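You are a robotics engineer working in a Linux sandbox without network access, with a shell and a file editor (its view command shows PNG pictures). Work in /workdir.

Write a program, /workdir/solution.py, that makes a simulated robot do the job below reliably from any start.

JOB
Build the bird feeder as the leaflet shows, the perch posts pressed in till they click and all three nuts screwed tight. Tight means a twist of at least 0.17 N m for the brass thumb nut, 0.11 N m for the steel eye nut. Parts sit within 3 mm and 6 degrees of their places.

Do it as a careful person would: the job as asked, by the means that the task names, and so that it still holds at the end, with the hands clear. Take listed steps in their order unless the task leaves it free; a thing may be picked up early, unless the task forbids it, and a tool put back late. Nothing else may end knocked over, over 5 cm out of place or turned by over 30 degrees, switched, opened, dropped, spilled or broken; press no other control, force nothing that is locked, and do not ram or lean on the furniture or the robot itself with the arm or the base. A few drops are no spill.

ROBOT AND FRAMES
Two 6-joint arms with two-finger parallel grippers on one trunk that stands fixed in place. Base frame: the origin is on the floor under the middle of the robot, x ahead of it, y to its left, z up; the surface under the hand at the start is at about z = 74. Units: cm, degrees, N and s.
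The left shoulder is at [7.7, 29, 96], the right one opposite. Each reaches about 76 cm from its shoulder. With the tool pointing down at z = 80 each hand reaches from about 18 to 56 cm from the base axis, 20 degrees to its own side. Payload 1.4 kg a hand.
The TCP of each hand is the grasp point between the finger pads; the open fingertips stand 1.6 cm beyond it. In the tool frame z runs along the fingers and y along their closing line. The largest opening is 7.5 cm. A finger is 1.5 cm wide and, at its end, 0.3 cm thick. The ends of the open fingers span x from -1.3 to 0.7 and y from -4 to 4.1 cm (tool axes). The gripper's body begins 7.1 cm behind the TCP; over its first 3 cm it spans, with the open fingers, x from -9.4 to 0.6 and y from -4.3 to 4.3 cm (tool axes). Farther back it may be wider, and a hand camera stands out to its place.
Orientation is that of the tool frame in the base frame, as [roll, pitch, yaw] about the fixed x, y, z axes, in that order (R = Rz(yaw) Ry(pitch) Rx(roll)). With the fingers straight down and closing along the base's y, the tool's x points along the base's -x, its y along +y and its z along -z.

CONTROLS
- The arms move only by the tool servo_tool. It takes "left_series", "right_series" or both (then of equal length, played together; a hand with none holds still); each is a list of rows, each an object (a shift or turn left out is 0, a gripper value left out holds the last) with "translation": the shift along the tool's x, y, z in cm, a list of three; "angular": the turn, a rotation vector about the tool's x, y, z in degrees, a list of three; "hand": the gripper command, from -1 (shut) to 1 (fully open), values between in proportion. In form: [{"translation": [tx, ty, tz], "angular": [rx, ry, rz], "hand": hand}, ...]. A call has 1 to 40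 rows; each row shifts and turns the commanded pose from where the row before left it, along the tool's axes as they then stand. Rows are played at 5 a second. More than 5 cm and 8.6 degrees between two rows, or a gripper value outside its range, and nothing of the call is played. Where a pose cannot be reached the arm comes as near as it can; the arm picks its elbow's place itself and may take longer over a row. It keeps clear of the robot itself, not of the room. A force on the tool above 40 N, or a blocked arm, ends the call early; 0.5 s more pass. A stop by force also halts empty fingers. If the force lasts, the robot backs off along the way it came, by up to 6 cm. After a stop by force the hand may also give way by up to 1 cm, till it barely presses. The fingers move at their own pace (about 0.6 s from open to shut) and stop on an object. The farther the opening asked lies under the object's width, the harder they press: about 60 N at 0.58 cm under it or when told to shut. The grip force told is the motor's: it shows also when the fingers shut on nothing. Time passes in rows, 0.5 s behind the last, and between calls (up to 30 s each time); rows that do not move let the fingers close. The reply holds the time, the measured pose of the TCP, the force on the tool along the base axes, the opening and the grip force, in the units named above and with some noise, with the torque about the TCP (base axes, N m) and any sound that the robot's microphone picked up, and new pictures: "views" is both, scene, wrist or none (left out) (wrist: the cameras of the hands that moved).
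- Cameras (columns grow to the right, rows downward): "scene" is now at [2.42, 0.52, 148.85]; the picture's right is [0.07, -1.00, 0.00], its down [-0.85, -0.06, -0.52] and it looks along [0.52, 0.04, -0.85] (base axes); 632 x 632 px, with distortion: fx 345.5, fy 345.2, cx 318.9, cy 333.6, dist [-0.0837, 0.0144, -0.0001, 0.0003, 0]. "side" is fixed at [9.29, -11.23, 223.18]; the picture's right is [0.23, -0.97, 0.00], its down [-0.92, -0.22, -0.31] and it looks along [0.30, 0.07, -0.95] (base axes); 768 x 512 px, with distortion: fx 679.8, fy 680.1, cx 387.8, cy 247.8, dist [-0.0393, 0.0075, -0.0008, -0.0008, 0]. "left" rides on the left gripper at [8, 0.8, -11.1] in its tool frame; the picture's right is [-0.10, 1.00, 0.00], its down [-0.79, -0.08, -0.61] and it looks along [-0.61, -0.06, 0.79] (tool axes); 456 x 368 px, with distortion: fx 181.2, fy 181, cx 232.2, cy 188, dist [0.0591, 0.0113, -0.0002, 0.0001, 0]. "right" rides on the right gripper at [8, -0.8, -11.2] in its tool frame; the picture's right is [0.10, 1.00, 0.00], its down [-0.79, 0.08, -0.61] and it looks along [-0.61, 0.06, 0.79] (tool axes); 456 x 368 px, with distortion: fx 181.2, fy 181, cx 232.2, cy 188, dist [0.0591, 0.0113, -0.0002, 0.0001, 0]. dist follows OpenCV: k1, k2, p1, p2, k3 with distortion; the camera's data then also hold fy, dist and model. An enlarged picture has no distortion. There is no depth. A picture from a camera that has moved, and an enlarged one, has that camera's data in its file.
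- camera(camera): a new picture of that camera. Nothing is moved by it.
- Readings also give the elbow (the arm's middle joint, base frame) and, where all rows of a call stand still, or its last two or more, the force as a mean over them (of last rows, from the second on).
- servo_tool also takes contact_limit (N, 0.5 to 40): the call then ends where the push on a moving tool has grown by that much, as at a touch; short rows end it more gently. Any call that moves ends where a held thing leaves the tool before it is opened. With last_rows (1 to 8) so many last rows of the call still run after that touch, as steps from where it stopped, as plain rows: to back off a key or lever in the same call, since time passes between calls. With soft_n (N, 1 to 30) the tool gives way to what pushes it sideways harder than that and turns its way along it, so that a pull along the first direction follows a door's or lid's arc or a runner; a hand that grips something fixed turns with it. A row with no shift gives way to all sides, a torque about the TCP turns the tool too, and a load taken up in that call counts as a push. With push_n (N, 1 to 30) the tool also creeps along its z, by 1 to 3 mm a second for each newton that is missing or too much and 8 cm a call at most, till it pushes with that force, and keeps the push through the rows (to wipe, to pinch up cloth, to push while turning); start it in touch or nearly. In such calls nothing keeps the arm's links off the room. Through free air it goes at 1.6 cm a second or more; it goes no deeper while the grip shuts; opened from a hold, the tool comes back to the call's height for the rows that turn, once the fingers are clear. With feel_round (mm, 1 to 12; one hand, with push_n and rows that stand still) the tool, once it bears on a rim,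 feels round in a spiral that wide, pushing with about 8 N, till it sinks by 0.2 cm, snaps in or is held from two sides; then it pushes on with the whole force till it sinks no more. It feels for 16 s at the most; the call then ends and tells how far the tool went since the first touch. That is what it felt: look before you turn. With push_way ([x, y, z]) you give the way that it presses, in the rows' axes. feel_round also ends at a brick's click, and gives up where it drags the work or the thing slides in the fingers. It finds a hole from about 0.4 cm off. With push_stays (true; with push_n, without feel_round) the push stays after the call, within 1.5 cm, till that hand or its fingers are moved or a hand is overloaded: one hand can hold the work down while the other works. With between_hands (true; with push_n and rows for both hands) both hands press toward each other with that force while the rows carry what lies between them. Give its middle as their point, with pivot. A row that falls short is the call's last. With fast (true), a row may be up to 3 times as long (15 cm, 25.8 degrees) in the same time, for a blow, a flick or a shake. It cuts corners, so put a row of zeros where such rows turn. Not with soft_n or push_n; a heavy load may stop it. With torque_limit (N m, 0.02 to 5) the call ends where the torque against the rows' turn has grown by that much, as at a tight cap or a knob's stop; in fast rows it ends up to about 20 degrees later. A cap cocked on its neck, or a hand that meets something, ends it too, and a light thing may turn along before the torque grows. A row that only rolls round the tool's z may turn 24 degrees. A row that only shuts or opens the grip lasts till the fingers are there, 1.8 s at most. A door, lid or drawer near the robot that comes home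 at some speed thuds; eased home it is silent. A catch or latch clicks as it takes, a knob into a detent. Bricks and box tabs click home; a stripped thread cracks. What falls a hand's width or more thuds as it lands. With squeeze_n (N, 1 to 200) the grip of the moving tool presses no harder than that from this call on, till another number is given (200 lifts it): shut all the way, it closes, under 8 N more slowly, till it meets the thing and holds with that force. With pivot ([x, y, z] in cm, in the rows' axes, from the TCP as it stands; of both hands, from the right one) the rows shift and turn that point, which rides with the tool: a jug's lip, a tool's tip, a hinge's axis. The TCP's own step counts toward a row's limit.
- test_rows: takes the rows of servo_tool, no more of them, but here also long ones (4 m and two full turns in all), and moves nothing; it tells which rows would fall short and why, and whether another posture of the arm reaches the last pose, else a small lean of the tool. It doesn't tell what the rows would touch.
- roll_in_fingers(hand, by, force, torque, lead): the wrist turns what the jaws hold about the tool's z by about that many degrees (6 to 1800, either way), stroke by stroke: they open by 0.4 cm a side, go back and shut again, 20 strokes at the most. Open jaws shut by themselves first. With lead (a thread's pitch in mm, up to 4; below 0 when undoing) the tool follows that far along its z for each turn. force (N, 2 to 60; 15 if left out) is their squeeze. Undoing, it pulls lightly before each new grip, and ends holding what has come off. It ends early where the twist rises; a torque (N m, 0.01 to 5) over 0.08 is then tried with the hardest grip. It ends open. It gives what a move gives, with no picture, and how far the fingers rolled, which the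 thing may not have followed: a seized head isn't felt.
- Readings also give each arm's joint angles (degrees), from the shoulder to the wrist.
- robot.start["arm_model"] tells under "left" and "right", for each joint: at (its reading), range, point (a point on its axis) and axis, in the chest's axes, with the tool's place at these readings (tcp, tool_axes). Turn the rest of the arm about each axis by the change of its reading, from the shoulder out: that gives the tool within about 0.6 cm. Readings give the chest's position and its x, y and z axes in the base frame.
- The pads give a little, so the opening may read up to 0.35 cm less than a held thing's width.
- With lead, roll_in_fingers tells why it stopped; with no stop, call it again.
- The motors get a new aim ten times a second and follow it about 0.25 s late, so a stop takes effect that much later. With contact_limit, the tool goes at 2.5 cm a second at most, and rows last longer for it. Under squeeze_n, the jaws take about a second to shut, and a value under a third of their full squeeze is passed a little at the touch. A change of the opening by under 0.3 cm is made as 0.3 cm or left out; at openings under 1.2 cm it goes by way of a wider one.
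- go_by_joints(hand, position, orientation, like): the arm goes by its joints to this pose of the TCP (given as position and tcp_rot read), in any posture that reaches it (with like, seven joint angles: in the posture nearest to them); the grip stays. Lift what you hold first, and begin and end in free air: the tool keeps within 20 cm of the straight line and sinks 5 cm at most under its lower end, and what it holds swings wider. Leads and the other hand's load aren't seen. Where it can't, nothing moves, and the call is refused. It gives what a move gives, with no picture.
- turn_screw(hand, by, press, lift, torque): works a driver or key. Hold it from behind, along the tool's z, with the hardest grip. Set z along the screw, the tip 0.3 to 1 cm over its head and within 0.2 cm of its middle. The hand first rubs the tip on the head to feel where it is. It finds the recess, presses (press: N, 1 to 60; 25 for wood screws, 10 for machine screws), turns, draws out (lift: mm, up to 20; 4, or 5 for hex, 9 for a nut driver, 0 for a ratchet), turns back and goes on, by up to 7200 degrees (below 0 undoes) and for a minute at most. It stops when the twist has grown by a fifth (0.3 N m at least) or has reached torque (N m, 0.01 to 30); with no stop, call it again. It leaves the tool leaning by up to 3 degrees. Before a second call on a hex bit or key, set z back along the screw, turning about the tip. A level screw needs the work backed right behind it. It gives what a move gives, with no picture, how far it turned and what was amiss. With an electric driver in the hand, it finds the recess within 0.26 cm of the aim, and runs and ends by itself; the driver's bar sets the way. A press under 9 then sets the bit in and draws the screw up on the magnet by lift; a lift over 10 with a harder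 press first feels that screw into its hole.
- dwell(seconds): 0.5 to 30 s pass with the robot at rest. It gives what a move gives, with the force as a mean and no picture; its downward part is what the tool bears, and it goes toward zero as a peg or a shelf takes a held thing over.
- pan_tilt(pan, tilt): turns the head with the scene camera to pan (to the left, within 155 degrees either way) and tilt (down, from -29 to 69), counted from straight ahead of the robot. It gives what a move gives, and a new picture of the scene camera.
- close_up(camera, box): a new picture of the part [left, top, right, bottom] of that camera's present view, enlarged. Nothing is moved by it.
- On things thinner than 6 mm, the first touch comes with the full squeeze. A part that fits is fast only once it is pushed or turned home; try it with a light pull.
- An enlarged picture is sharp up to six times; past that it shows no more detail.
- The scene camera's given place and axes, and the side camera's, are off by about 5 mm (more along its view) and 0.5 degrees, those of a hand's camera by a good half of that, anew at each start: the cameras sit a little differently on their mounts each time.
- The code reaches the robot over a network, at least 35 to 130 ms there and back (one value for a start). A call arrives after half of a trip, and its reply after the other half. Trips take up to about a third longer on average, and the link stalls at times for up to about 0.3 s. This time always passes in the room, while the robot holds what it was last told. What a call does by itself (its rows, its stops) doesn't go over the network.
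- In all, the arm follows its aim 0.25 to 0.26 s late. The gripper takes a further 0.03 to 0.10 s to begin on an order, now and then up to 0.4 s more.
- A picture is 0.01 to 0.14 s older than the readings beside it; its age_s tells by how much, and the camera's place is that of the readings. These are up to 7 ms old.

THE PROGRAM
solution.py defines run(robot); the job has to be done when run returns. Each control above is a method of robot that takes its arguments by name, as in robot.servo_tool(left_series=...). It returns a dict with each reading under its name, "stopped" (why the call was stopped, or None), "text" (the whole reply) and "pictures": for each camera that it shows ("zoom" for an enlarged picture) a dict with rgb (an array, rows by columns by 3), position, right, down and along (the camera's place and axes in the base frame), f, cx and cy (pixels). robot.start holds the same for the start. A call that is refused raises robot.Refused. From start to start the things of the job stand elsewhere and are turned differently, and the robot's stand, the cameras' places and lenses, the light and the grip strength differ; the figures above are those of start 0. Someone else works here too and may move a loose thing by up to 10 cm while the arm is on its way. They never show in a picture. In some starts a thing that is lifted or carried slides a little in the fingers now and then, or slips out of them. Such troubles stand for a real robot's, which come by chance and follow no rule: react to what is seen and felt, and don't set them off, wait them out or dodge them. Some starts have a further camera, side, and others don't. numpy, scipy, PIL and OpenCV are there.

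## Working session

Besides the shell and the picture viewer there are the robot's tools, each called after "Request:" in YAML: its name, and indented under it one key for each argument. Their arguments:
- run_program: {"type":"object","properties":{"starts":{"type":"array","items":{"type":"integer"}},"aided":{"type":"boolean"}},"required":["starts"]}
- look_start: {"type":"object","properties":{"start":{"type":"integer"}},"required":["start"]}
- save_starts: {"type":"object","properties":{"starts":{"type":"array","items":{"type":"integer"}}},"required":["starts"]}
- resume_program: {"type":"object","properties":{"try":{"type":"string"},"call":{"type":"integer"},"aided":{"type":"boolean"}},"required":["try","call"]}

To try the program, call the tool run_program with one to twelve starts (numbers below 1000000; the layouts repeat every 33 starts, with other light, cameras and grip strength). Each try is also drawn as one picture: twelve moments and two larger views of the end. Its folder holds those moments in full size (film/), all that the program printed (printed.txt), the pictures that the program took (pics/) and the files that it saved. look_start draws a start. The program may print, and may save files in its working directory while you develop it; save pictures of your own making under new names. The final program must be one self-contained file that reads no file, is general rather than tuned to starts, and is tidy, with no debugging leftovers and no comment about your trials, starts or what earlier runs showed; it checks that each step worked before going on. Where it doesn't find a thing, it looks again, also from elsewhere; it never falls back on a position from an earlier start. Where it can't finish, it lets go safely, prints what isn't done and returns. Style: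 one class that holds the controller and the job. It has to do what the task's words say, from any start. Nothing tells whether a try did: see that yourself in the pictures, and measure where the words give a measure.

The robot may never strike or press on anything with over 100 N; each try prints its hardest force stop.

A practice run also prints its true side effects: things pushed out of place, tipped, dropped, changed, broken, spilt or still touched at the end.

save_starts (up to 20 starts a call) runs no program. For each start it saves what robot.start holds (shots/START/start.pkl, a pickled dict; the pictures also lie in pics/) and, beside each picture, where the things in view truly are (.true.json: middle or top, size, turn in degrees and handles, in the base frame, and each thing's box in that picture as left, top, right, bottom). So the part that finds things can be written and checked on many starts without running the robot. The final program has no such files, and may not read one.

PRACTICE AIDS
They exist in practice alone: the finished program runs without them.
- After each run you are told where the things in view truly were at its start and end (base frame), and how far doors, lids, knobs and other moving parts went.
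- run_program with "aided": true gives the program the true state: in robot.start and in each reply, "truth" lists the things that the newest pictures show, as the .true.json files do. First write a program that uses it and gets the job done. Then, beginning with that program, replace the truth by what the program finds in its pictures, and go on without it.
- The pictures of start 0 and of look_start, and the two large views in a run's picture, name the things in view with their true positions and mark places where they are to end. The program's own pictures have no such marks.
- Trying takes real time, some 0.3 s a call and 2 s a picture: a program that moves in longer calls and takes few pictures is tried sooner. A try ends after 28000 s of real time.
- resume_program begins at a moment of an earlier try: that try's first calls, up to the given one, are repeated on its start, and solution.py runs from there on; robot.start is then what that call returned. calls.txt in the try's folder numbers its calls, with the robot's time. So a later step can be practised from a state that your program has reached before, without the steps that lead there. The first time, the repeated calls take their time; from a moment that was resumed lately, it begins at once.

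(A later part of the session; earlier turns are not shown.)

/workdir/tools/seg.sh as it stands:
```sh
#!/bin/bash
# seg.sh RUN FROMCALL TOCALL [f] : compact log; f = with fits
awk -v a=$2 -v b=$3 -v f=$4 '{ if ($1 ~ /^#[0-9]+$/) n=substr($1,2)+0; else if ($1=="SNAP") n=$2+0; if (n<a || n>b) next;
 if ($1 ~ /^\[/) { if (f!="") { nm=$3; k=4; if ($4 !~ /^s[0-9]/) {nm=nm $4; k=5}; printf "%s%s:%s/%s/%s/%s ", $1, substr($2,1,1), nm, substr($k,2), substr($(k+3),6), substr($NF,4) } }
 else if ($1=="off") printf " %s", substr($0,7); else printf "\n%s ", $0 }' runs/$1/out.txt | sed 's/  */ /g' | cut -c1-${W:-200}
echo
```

```bash
cd /workdir; W=260 tools/seg.sh 046_start47 735 830; echo ------; W=260 tools/seg.sh 046_start87 825 945
```

```text
#735 871s probed 0.8 [1.8, -1.4, -0.2] [0.02, 0.0, 0.0] off [-0.01 -0.14 15.11 0.01 -0.14 15.07]
#738 873s lowered None [2.5, -1.0, 0.8] off [ 0.04 -0.03 13.64 0.07 -0.03 13.62] off [ 0.02 -0.08 13.68 0.07 -0.08 13.65]
#741 875s lowered None [2.2, -1.1, 0.3] off [ 0.01 -0.09 9.58 0.05 -0.09 9.56] off [-0.02 -0.1 9.59 0.05 -0.1 9.56]
#744 878s lowered None [-0.7, 0.5, 0.4] off [ 0.05 -0.03 5.7 0.12 -0.03 5.71] off [ 0.01 -0.05 5.76 0.08 -0.05 5.77]
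#747 881s lowered None [2.4, -0.3, 0.6] off [ 0. -0.02 1.84 0.06 -0.02 1.85] off [-0.08 -0.09 1.71 -0.02 -0.09 1.72]
#750 882s lowered None [0.1, 0.9, -0.3] off [-0.02 0.01 1.13 0.05 0.01 1.15] off [ 0.01 -0.11 0.99 0.02 -0.11 1. ] off [ 0.03 -0.08 0.28 0.03 -0.08 0.31] off [ 0.01 -0.08 0.04 0.01 -0.08 0.07]
#753 886s probed 0.67 [1.8, 0.0, 0.0] [0.04, -0.03, -0.01] off [-0.03 -0.09 0.18 -0.03 -0.09 0.2 ] off [-0.03 -0.17 0.15 0.01 -0.17 0.13]
#759 889s left at [True] True 
SNAP 759 ('install', ('end',)) t=889 wall 1522 cpu 122 {'servo_tool': 926, 'pan_tilt': 3, 'close_up': 396, 'go_by_joints': 23} 
#759 889s MOVE pane 2 right fit cost 8.6 w0.3 tilt 55 slant 6 to [43.68 1.41 78.05] grasp at [2.28 0. 6.83] 
#760 889s way pane 2 8.6 None 
#767 908s SETBACK the right arm is too short for a pose [('install', 3050), ('carry_out', 2409), ('pick', 2268), ('close_on', 2242), ('glide', 1357), ('commanded', 1352)] 
SNAP 767 setback t=908 wall 1548 cpu 125 {'servo_tool': 944, 'pan_tilt': 3, 'close_up': 401, 'go_by_joints': 24} 
missing [] 
#780 918s None 
#781 918s way pane 2 20 None 
#782 918s SETBACK pane 2 cannot be brought to its place [('install', 3055)] 
SNAP 782 setback t=918 wall 1581 cpu 129 {'servo_tool': 955, 'pan_tilt': 3, 'close_up': 419, 'go_by_joints': 24} 
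missing [] 
#793 924s None 
#794 924s way pane 2 20 None 
#795 924s SETBACK pane 2 cannot be brought to its place [('install', 3055)] 
SNAP 795 setback t=924 wall 1604 cpu 133 {'servo_tool': 957, 'pan_tilt': 3, 'close_up': 436, 'go_by_joints': 24} 
missing [] 
#806 929s None 
#807 929s way pane 2 20 None 
#808 929s SETBACK pane 2 cannot be brought to its place [('install', 3055)] 
SNAP 808 setback t=929 wall 1629 cpu 137 {'servo_tool': 959, 'pan_tilt': 3, 'close_up': 455, 'go_by_joints': 24} 
missing [] 
#819 935s None 
#820 935s way pane 2 20 None 
#821 935s SETBACK pane 2 cannot be brought to its place [('install', 3055)] 
SNAP 821 setback t=935 wall 1650 cpu 141 {'servo_tool': 960, 'pan_tilt': 3, 'close_up': 471, 'go_by_joints': 24} 
Traceback (most recent call last): 
 File "/workdir/dev/core.py", line 3085, in persist 
 task(*arguments) 
 ~~~~^^^^^^^^^^^^ 
 File "/workdir/dev/core.py", line 3055, in install 
 raise Trouble(f'{names[0]} cannot be brought to its place') 
core.Trouble: pane 2 cannot be brought to its place 
 
During handling of the above exception, another exception occurred: 
 
Traceback (most recent call last): 
 File "solution.py", line 10, in run 
 b.build() 
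 ~~~~~~~^^ 
 File "/workdir/dev/core.py", line 3135, in build 
 self.assemble() 
 ~~~~~~~~~~~~~^^ 
 File "/workdir/dev/core.py", line 3110, in assemble 
 self.persist(self.install, sort) 
 ~~~~~~~~~~~~^^^^^^^^^^^^^^^^^^^^ 
 File "/workdir/dev/core.py", line 3089, in persist 
 self.note('setback', trouble) 
 ~~~~~~~~~^^^^^^^^^^^^^^^^^^^^ 
 File "/workdir/dev/rig.py", line 34, in note 
 elif w[0]=='setback': print('#%d %.0fs SETBACK'%(s.robot.n,s.robot.t),w[1],[(f.name,f.lineno) for f in traceback.extract_tb(w[1].__traceback__)[1:]] if isinstance(w[1],Trouble) else traceback.format_exc()); s.bad=getattr(s,'bad',0)+1; s.snap('setback'); asser
 ^^^^^^^^^^^^^^^^^^^^^^^^^^^^^^^^^^^ 
AssertionError: enough 
 

------

#825 991s lowered None [3.7, 3.5, -0.2] off [ 0.01 -0.04 5.72 0.01 -0.03 5.63] off [0.03 0.01 5.65 0.03 0.04 5.56]
#828 994s lowered None [1.2, 0.0, 0.5] off [0.01 0.04 1.81 0.01 0.07 1.74] off [-0.02 0.09 1.81 -0.02 0.12 1.75]
#831 996s lowered None [-0.2, 0.4, -0.1] off [0.02 0.11 0.12 0.02 0.15 0.03] off [0.02 0.07 0.1 0.02 0.11 0.01] off [-0.06 -0.14 0.24 -0.06 -0.07 0.1 ]
#839 998s left at [True] True 
SNAP 839 ('install', ('pane',)) t=998 wall 1739 cpu 130 {'servo_tool': 1049, 'pan_tilt': 2, 'close_up': 482, 'go_by_joints': 28} 
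#839 998s MOVE roof left fit cost 4.7 w2.4 tilt 5 slant 8 to [35.9 5.02 83.87] grasp at [-0.01 0. 6.4 ] 
#846 1019s SETBACK the left arm is too short for a pose [('install', 3050), ('carry_out', 2409), ('pick', 2268), ('close_on', 2242), ('glide', 1357), ('commanded', 1352)] 
SNAP 846 setback t=1019 wall 1762 cpu 131 {'servo_tool': 1067, 'pan_tilt': 2, 'close_up': 484, 'go_by_joints': 30} 
missing [] 
#859 1027s MOVE roof left fit cost 5.3 w2.4 tilt 5 slant 8 to [35.91 5.03 83.88] grasp at [-0.01 0. 6.4 ] 
#865 1039s SETBACK the left arm is too short for a pose [('install', 3050), ('carry_out', 2409), ('pick', 2268), ('close_on', 2242), ('glide', 1357), ('commanded', 1352)] 
SNAP 865 setback t=1039 wall 1802 cpu 137 {'servo_tool': 1088, 'pan_tilt': 2, 'close_up': 495, 'go_by_joints': 32} 
missing [] 
#878 1048s MOVE roof left fit cost 6.0 w2.4 tilt 5 slant 8 to [35.92 5.03 83.89] grasp at [-0.01 0. 6.4 ] 
#884 1060s SETBACK the left arm is too short for a pose [('install', 3050), ('carry_out', 2409), ('pick', 2268), ('close_on', 2242), ('glide', 1357), ('commanded', 1352)] 
SNAP 884 setback t=1060 wall 1840 cpu 142 {'servo_tool': 1106, 'pan_tilt': 2, 'close_up': 507, 'go_by_joints': 35} 
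missing [] 
#898 1069s MOVE roof left fit cost 5.7 w2.4 tilt 10 slant 8 to [35.92 5.04 83.9 ] grasp at [-0.12 0. 6.4 ] 
#899 1079s SETBACK stopped in row 23 (left hand): the arm was blocked; the commanded pose is now the measured one [('install', 3050), ('carry_out', 2409), ('pick', 2268), ('close_on', 2239), ('hover', 2172), ('travel', 2163), ('go', 2137), ('insist', 2157)] 
SNAP 899 setback t=1079 wall 1872 cpu 147 {'servo_tool': 1123, 'pan_tilt': 2, 'close_up': 517, 'go_by_joints': 35} 
missing [] 
#913 1089s MOVE roof left fit cost 6.3 w2.4 tilt 0 slant 8 to [35.91 5.05 83.9 ] grasp at [-4.4 -0. 6.2] 
#913 1089s way roof 4.2 (np.float64(2.8), array([-5.94, -0.81, 0. ])) 
#913 1089s rake roof left 2.845749216334718 [-5.94 -0.81 0. ] 32.0 
#921 1105s pressed [ 0.16 0.04 -0.19] [-3.0, 0.1, 0.3] 
#922 1106s pressed [ 0.45 0.17 -0.38] [2.8, 0.5, 1.9] 
#923 1107s pressed [ 0.58 0.23 -0.59] [-3.2, -0.7, 1.3] 
#924 1108s pressed [ 0.69 0.27 -0.7 ] [0.5, 0.9, 1.5] 
#925 1109s pressed [ 0.82 0.39 -0.85] [-0.5, 0.2, 2.6] 
#926 1112s raked None [2.8, 0.7, 1.9] 
missing [] 
#937 1120s MOVE roof left fit cost 2.6 w2.4 tilt 5 slant 0 to [35.92 5.05 83.9 ] grasp at [-0.01 0. 6.4 ] 
#943 1132s SETBACK the left arm is too short for a pose [('install', 3050), ('carry_out', 2409), ('pick', 2268), ('close_on', 2242), ('glide', 1357), ('commanded', 1352)] 
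SNAP 943 setback t=1132 wall 1959 cpu 158 {'servo_tool': 1171, 'pan_tilt': 2, 'close_up': 541, 'go_by_joints': 39} 
Traceback (most recent call last): 
 File "/workdir/dev/core.py", line 3085, in persist 
 task(*arguments) 
 ~~~~^^^^^^^^^^^^ 
 File "/workdir/dev/core.py", line 3050, in install 
 self.carry_out(move) 
 ~~~~~~~~~~~~~~^^^^^^ 
 File "/workdir/dev/core.py", line 2409, in carry_out 
 self.pick(move) 
 ~~~~~~~~~^^^^^^ 
 File "/workdir/dev/core.py", line 2268, in pick 
 self.close_on(move) 
 ~~~~~~~~~~~~~^^^^^^ 
 File "/workdir/dev/core.py", line 2242, in close_on 
 self.insist(self.glide(hand, tool(1.8))) 
 ~~~~~~~~~~^^^^^^^^^^^^^^^^^ 
 File "/workdir/dev/core.py", line 1357, in glide 
 return self.play({hand: straight(self.command[hand], self.commanded(hand, T), length, angle)}, **options) 
 ~~~~~~~~~~~~~~^^^^^^^^^ 
 File "/workdir/dev/core.py", line 1352, in commanded 
 raise Trouble(f'the {hand} arm is too short for a pose') 
core.Trouble: the left arm is too short for a pose 
 
During handling of the above exception, another exception occurred: 
 
Traceback (most recent call last): 
 File "solution.py", line 10, in run 
 b.build() 
 ~~~~~~~^^ 
 File "/workdir/dev/core.py", line 3135, in build 
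 self.assemble() 
 ~~~~~~~~~~~~~^^ 
 File "/workdir/dev/core.py", line 3110, in assemble 
 self.persist(self.install, sort) 
 ~~~~~~~~~~~~^^^^^^^^^^^^^^^^^^^^ 
 File "/workdir/dev/core.py", line 3089, in persist 
 self.note('setback', trouble) 
 ~~~~~~~~~^^^^^^^^^^^^^^^^^^^^ 
 File "/workdir/dev/rig.py", line 34, in note 
 elif w[0]=='setback': print('#%d %.0fs SETBACK'%(s.robot.n,s.robot.t),w[1],[(f.name,f.lineno) for f in traceback.extract_tb(w[1].__traceback__)[1:]] if isinstance(w[1],Trouble) else traceback.format_exc()); s.bad=getattr(s,'bad',0)+1; s.snap('setback'); asser
 ^^^^^^^^^^^^^^^^^^^^^^^^^^^^^^^^^^^ 
AssertionError: enough 
 
```

```bash
cd /workdir; cat src/30_class.py
```

```text
PARK = np.array([-120.0, 0, 125, 50, 90, 0])
AREA = box((16, 92), (-58, 58), (TABLE, TABLE + 8))
THINGS = ['floor', 'leaflet', 'roof', 'end 1', 'rack', 'end 2', 'pane 1', 'pane 2', 'rail 1', 'rail 2', 'holder', 'wedge',
          'cup 1', 'cup 2', 'post 1', 'post 2', 'post 3', 'post 4', 'thumb 1', 'thumb 2', 'pan 1', 'pan 2', 'bar', 'eye']
SQUEEZE = dict(cup=15, pan=30, post=50, thumb=40, eye=40)
MATES = dict(rail='post', end='rod', pane='end', roof='rod', bar='rod', thumb='rod', eye='bar')
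OUT_OF_REACH = 'out of reach'
DEAD_END, NO_WAY = 9, 20    # the costs of a move from which no way on is known, and of one that cannot be made
FASTENED = ('post',) + NUTS
STANDS = dict(end='rack', pane='rack', post='holder')
SLOTS = dict(end=[turn(2, a) @ shift(-10.6, 0, 0.6) for a in (0, 180)], pane=[shift(0, y, 0.6) for y in (2.8, -2.8)],
             post=[shift(x, 0, 0.6) for x in (-6.3, -2.1, 2.1, 6.3)])


class Trouble(Exception):
    """A step did not work."""


class FeederBuilder:
    """The controller of the two arms and the job."""

    def __init__(self, robot):
        self.robot = robot
        self.rng = np.random.default_rng(0)
        self.reply = robot.start
        self.lens = dict(robot.start['pictures'])
        self.reading = {h: self.tool_reading(h) for h in SIDE}
        self.command = dict(self.reading)
        self.angles = {h: joint_angles(h, self.reading[h]) for h in SIDE}
        self.width = {h: self.reply[h + '_width'] for h in SIDE}
        self.gap = dict(self.width)    # the width to which each hand was last opened
        self.mount = {h: inv(self.reading[h]) @ camera_pose(self.lens[h]) for h in SIDE}
        self.value, self.parent, self.index, self.cov = {}, {}, {}, np.zeros((0, 0))
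        self.things, self.table_tone, self.table = [], {}, None
        self.seat, self.fast, self.home = {}, set(), {}    # fitted parts, fastened ones, stands' own places
        self.pinch, self.adrift, self.mirages, self.clicks, self.setbacks = {}, set(), [], 0, 0
        self.start_filter()

    def note(self, *words):
        """A hook for progress reports."""

    # ------------------------------------------------------------ the filter
    # Each entry is a pose relative to its parent (a thing, a hand or the room), except the joints'
    # errors.  A hand's true pose is base * arm(readings + errors) * local, where `local` takes up
    # what the arm's model leaves unexplained near the present posture.

    def start_filter(self):
        self.enter('scene', camera_pose(self.lens['scene']), spread((0.5, 0.5, 0.9), 0.5))
        for h, s in SIDE.items():
            at_shoulder = adjoint(shift(6, 30 * s, 96))
            self.enter(h + ' base', np.eye(4), at_shoulder @ spread(1.5, 0.7) @ at_shoulder.T)
            self.enter(h + ' joints', np.array([0, 0, -1.0, 0, 0, 0, 0, 0, 0.3, 0.6, 0.9, 0]),
                       np.diag([0.7, 0.8, 1.2, 3.5, 2.5, 2.5, 0.01, 0.06, 0.2, 0.4, 0.8, 0.5]) ** 2)
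            self.enter(h + ' local', np.eye(4), spread(0.1, 0.15))
            self.enter(h + ' eye', self.mount[h], spread(0.35, 0.3), h)
            now = self.angles[h]
            self.angles[h] = joint_angles(h, shift(35, 20 * s, 88) @ turn(1, 180))
            tool = self.pose(h)
            self.update(self.rates(h, None)[:3], delta(tool, links(h, self.angles[h])[-1])[:3], 0.7 ** 2 * np.eye(3))
            self.angles[h] = now

    def enter(self, name, value, cov, parent=None):
        """Sets an entry anew, with no tie to the others."""
        if name not in self.index:
            self.index[name] = slice(len(self.cov), len(self.cov) + len(cov))
            self.cov = np.pad(self.cov, (0, len(cov)))
        i = self.index[name]
        self.cov[i, :] = self.cov[:, i] = 0
        self.cov[i, i] = cov
        self.value[name], self.parent[name] = value, parent

    def attach(self, name, parent):
        """From now on a thing moves with this parent."""
        change = np.eye(len(self.cov))
        change[self.index[name]] = self.rates(name, parent)
        self.cov = change @ self.cov @ change.T
        self.value[name], self.parent[name] = inv(self.pose(parent)) @ self.pose(name), parent

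    def loosen(self, name, cov):
        self.cov[self.index[name], self.index[name]] += cov

    def joint_errors(self, hand, q):
        errors = self.value[hand + ' joints']
        return errors[:6] + errors[6:] * joint_loads(hand, links(hand, q))

    def pose(self, name):
        """The true pose of a thing, camera or hand in the room."""
        if name is None:
            return np.eye(4)
        if name in SIDE:
            return self.true_tool(name, self.angles[name])
        return self.pose(self.parent[name]) @ self.value[name]

    def true_tool(self, hand, q):
        return self.value[hand + ' base'] @ links(hand, q + self.joint_errors(hand, q))[-1] @ self.value[hand + ' local']

    def angles_for(self, hand, T):
        """The joint readings at which the tool truly is at T (one pose, or many with the present sag)."""
        q = joint_angles(hand, inv(self.value[hand + ' base']) @ T @ inv(self.value[hand + ' local']))
        rough = q - self.joint_errors(hand, self.angles[hand])
        return q - self.joint_errors(hand, rough) if q.ndim == 1 else rough

    def twists(self, name):
        A = np.zeros((6, len(self.cov)))
        while name is not None and name not in SIDE:
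            A[:, self.index[name]] = adjoint(self.pose(name))
            name = self.parent[name]
        if name is not None:
            q, base = self.angles[name], adjoint(self.value[name + ' base'])
            J = base @ joint_twists(name, links(name, q + self.joint_errors(name, q)))
            A[:, self.index[name + ' base']] = base
            A[:, self.index[name + ' joints']] = np.c_[J, J * joint_loads(name, links(name, q))]
            A[:, self.index[name + ' local']] = adjoint(self.pose(name))
        return A

    def rates(self, name, seen_from):
        """How a thing's pose relative to another changes with the filter's entries."""
        return adjoint(inv(self.pose(name))) @ (self.twists(name) - self.twists(seen_from))

    def doubt(self, name, seen_from):
        A = self.rates(name, seen_from)
        return A @ self.cov @ A.T

    def update(self, A, miss, noise, rounds=1, relinearise=None):
        before, change = dict(self.value), np.zeros(len(self.cov))
        for k in range(rounds):
            if k:
                A, miss = relinearise()
            gain = np.linalg.solve(A @ self.cov @ A.T + noise, A @ self.cov).T
            change = gain @ (miss + A @ change)
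            for name, i in self.index.items():
                self.value[name] = before[name] + change[i] if before[name].ndim == 1 else before[name] @ step(change[i])
        keep = np.eye(len(self.cov)) - gain @ A
        self.cov = keep @ self.cov @ keep.T + gain @ noise @ gain.T

    def measure(self, name, seen_from, T, noise):
        """Tells the filter that a thing's pose relative to another is T."""
        def linearise():
            return self.rates(name, seen_from), delta(inv(self.pose(seen_from)) @ self.pose(name), T)
        A, miss = linearise()
        self.update(A, miss, noise, 3 if np.linalg.norm(miss[3:]) > DEG else 1, linearise)

    def tool_reading(self, hand):
        R = Rotation.from_euler('xyz', self.reply[hand + '_tcp_rot'], degrees=True).as_matrix()
        return frame(R, self.reply[hand + '_position'])

    def arm_is_at(self, hand, reading):
        """Takes in a new reading; the farther the arm went, the less its local error still holds."""
        q = joint_angles(hand, reading)
        if np.isnan(q).any():
            q = np.delete(self.reply[hand + '_joint angles'], 2)
        went = np.linalg.norm(q - self.angles[hand])
        self.reading[hand], self.angles[hand] = reading, q
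        if went > 0.3:
            name, keep = hand + ' local', np.exp(-0.01 - went / 120 - (went / 60) ** 2)
            i = self.index[name]
            self.cov[i, :] *= keep
            self.cov[:, i] *= keep
            self.loosen(name, (1 - keep ** 2) * spread(0.1, 0.15))
            self.value[name] = step(keep * delta(np.eye(4), self.value[name]))

    # ------------------------------------------------------------ looking

    def eye(self, camera):
        return camera if camera == 'scene' else camera + ' eye'

    def shape(self, name):
        return fingers_shape(self.width[name]) if name in SIDE else SHAPES[kind(name)]

    def zoom(self, camera, points, margin=1.0):
        """An enlarged picture of some points of the room, or None if they are out of view."""
        lens = self.lens[camera]
        size = np.array(lens['rgb'].shape[1::-1])
        P = apply(inv(self.pose(self.eye(camera))), points)
        P = P[P[:, 2] > 2]
        if not len(P):
            return None
        uv = pixels(lens, P)
        pad = margin * lens['f'] / P[:, 2].min()
        low, high = np.clip(uv.min(0) - pad, 0, size), np.clip(uv.max(0) + pad, 0, size)
        if (high - low).min() < 4:
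            return None
        half = np.maximum((high - low) / 2, size / 12)
        middle = np.clip((low + high) / 2, half, size - half)
        corners = [int(round(v)) for v in np.r_[middle - half, middle + half]]
        picture = self.ask('close_up', camera=camera, box=corners)['pictures']['zoom']
        picture['camera'] = camera
        if camera in SIDE:
            self.arm_is_at(camera, camera_pose(picture) @ inv(self.mount[camera]))
        return picture

    def in_view(self, picture):
        """The things that may show in a picture, with their poses in its camera's frame."""
        view, size = inv(self.pose(self.eye(picture['camera']))), np.array(picture['rgb'].shape[1::-1])
        poses = {n: view @ self.pose(n) for n in self.things}
        corners = {n: pixels(picture, apply(T, self.shape(n)['corners'])) for n, T in poses.items()}
        return {n: poses[n] for n, uv in corners.items() if (uv.max(0) > 0).all() and (uv.min(0) < size).all()}

    def screens(self, picture, *names):
        """The solids, in the camera's frame, that may hide some things in a picture."""
        camera = picture['camera']
        view = inv(self.pose(self.eye(camera)))
        solids = [moved_solids(T, self.shape(n)['solids'], 0.12 * (n in self.seat)) for n, T in self.in_view(picture).items() if n not in names]
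        for h in SIDE:
            if h not in names:
                solids.append(moved_solids(view @ self.pose(h), gripper_solids(self.width[h]), 0.1 if h == camera else 0.5))
            if h != camera:
                solids.append(moved_solids(view, self.arm_solids(h)))
        return np.concatenate(solids + [moved_solids(view, PLATE_SOLID)])

    def arm_solids(self, hand):
        F = self.true_links(hand)
        return np.array([moved_solids(F[link], solid, 0.25) for link, _, solid in ARM_PIECES[hand]])

    def true_links(self, hand):
        q = self.angles[hand]
        return [self.value[hand + ' base'] @ F for F in links(hand, q + self.joint_errors(hand, q))[:-1]] + [self.pose(hand)]

    def fit(self, picture, name, T=None, extra=0.0):
        """Fits a thing near where it is expected, or near the pose T; `extra` widens the search."""
        eye, shape = self.eye(picture['camera']), self.shape(name)
        if T is None:
            T, cov = self.pose(name), self.doubt(name, eye)
        else:
            A = adjoint(inv(T)) @ self.twists(eye)
            cov = A @ self.cov @ A.T
        T, cov, screens = inv(self.pose(eye)) @ T, 2 * cov + spread(0.03, 0.1) + extra, self.screens(picture, name)
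        if kind(name) == 'pane' and name in self.things and (self.carrier(name) or self.guide(name) is not None) and not self.edge_on(picture, name):
            tinted = fit_pose(glass_in(picture, self.table_tone[picture['camera']]), shape, T, cov, screens, self.rng)
            found = refine_pose(picture, shape, tinted['pose'], T, cov, screens, (2, 1))
            found['score'] = tinted['score'] * bool(found['score'])
        else:
            found = fit_pose(picture, shape, T, cov, screens, self.rng)
        found['moved'] = np.linalg.norm(apply(found['pose'], shape['middle']) - apply(T, shape['middle']))
        found['colour'] = found['part'] = 0.0
        if found['score']:
            found['part'] = found['count'] / len(visible_edges(endless(picture), shape, found['pose'], NOTHING)[0])
            inside = sample(tones(picture), found['inside'][None])[0] - self.table_tone[picture['camera']]
            found['colour'] = likeness(inside, shape['colour']).mean() if shape['colour'] else 1.0
        return found

    def edge_on(self, picture, name):
        """Whether a picture shows a pane so narrow that it tells nothing about its place within its own plane."""
        return kind(name) == 'pane' and abs(unit((inv(self.pose(name)) @ self.pose(self.eye(picture['camera'])))[:3, 3] - 4 * UP)[1]) < 0.2

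    def accept(self, picture, name, found, flaws=0.0):
        info, pull = found['info'].copy(), found['pull'].copy()
        if kind(name) in ROUND:
            info[5, :] = info[:, 5] = pull[5] = 0
        noise = np.linalg.inv(info + np.linalg.inv(spread(20, 90)))
        flaws += spread((0.5, 0.01, 0.5), (0.03, 5, 0.03)) if self.edge_on(picture, name) else spread(0.01, 0.03)
        self.measure(name, self.eye(picture['camera']), found['pose'] @ step(noise @ pull), noise + flaws)

    # ------------------------------------------------------------ moving

    def ask(self, tool, **arguments):
        try:
            reply = getattr(self.robot, tool)(**arguments)
        except self.robot.Refused as refusal:
            raise Trouble(f'the robot refused a call: {refusal}') from refusal
        self.clicks += any(said.startswith('heard') and 'snap' in said for said in reply['text'].splitlines())
        return reply

    def call(self, tool, **arguments):
        self.reply = self.ask(tool, **arguments)
        for h in SIDE:
            if h + '_position' in self.reply:
                self.arm_is_at(h, self.tool_reading(h))
                self.width[h] = self.reply[h + '_width']
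        return self.reply

    def play(self, ways, opening=None, **options):
        """Plays commanded poses, a list for each hand; gives why it stopped, or None."""
        count = max(len(way) for way in ways.values())
        for first in range(0, count, 40):
            series, lines = {}, {}
            for h, way in ways.items():
                lines[h] = [self.command[h]] + (list(way) + [way[-1]] * count)[first:min(first + 40, count)]
                series[h + '_series'] = rows(lines[h][0], lines[h][1:])
                if opening is not None:
                    series[h + '_series'][0]['hand'] = float(np.clip(opening / 3.75 - 1, -1, 1))
                    self.gap[h] = opening or self.gap[h]
            reply = self.call('servo_tool', **series, **options)
            trouble = reply['stopped'] or (OUT_OF_REACH in reply['text'] and OUT_OF_REACH)
            for h, line in lines.items():
                if not trouble:
                    self.command[h] = line[-1]
                elif 'lies on the row' in reply['text']:
                    self.command[h] = nearest_on(line, self.reading[h])
                else:
                    self.command[h] = self.reading[h]
            self.adrift.update(ways if trouble else ())
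            for h in filter(self.held, ways):
                if 'left the tool' in str(trouble) or self.width[h] < min(0.4 * self.pinch[h], 0.5):
                    self.forget(self.held(h))
                    raise Trouble('a part slipped out of the fingers')
            if trouble:
                return trouble
        return None

    def held(self, hand):
        return next((n for n in self.things if self.parent[n] == hand), None)

    def carrier(self, name):
        """The hand that a thing moves with, or None."""
        return name if name is None or name in SIDE else self.carrier(self.parent[name])

    def joint_way(self, hand, waypoints, length=4.7, angle=8.2):
        """Commanded poses through some sets of joint readings, as few as the rows' limits allow, slowing down at the end."""
        last, q = self.command[hand], joint_angles(hand, self.command[hand])
        q = self.angles[hand] if np.isnan(q).any() else q
        dense = []
        for goal in waypoints:
            dense += list(np.linspace(q, goal, 2 + int(3 * np.abs(goal - q).max()))[1:])
            q = goal
        poses, way, at = links(hand, np.array(dense))[-1], [], 0
        for k, (T, following) in enumerate(zip(poses[:-1], poses[1:])):
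            turned = np.arccos(np.clip((np.sum(last[:3, :3] * following[:3, :3]) - 1) / 2, -1, 1)) / DEG
            if max(np.linalg.norm(following[:3, 3] - last[:3, 3]) / length, turned / angle, (k - at) / 30) > min(1, 0.2 + (len(poses) - k) / 50):
                way.append(T)
                last, at = T, k
        return way + [poses[-1]]

    def commanded(self, hand, T):
        q = self.angles_for(hand, T)
        if not q[2] > min(STRETCHED - 3, self.angles[hand][2] - 1):
            raise Trouble(f'the {hand} arm is too short for a pose')
        return links(hand, q)[-1]

    def glide(self, hand, T, length=3.0, angle=6.0, **options):
        """Takes the tool straight to the true pose T."""
        return self.play({hand: straight(self.command[hand], self.commanded(hand, T), length, angle)}, **options)
```

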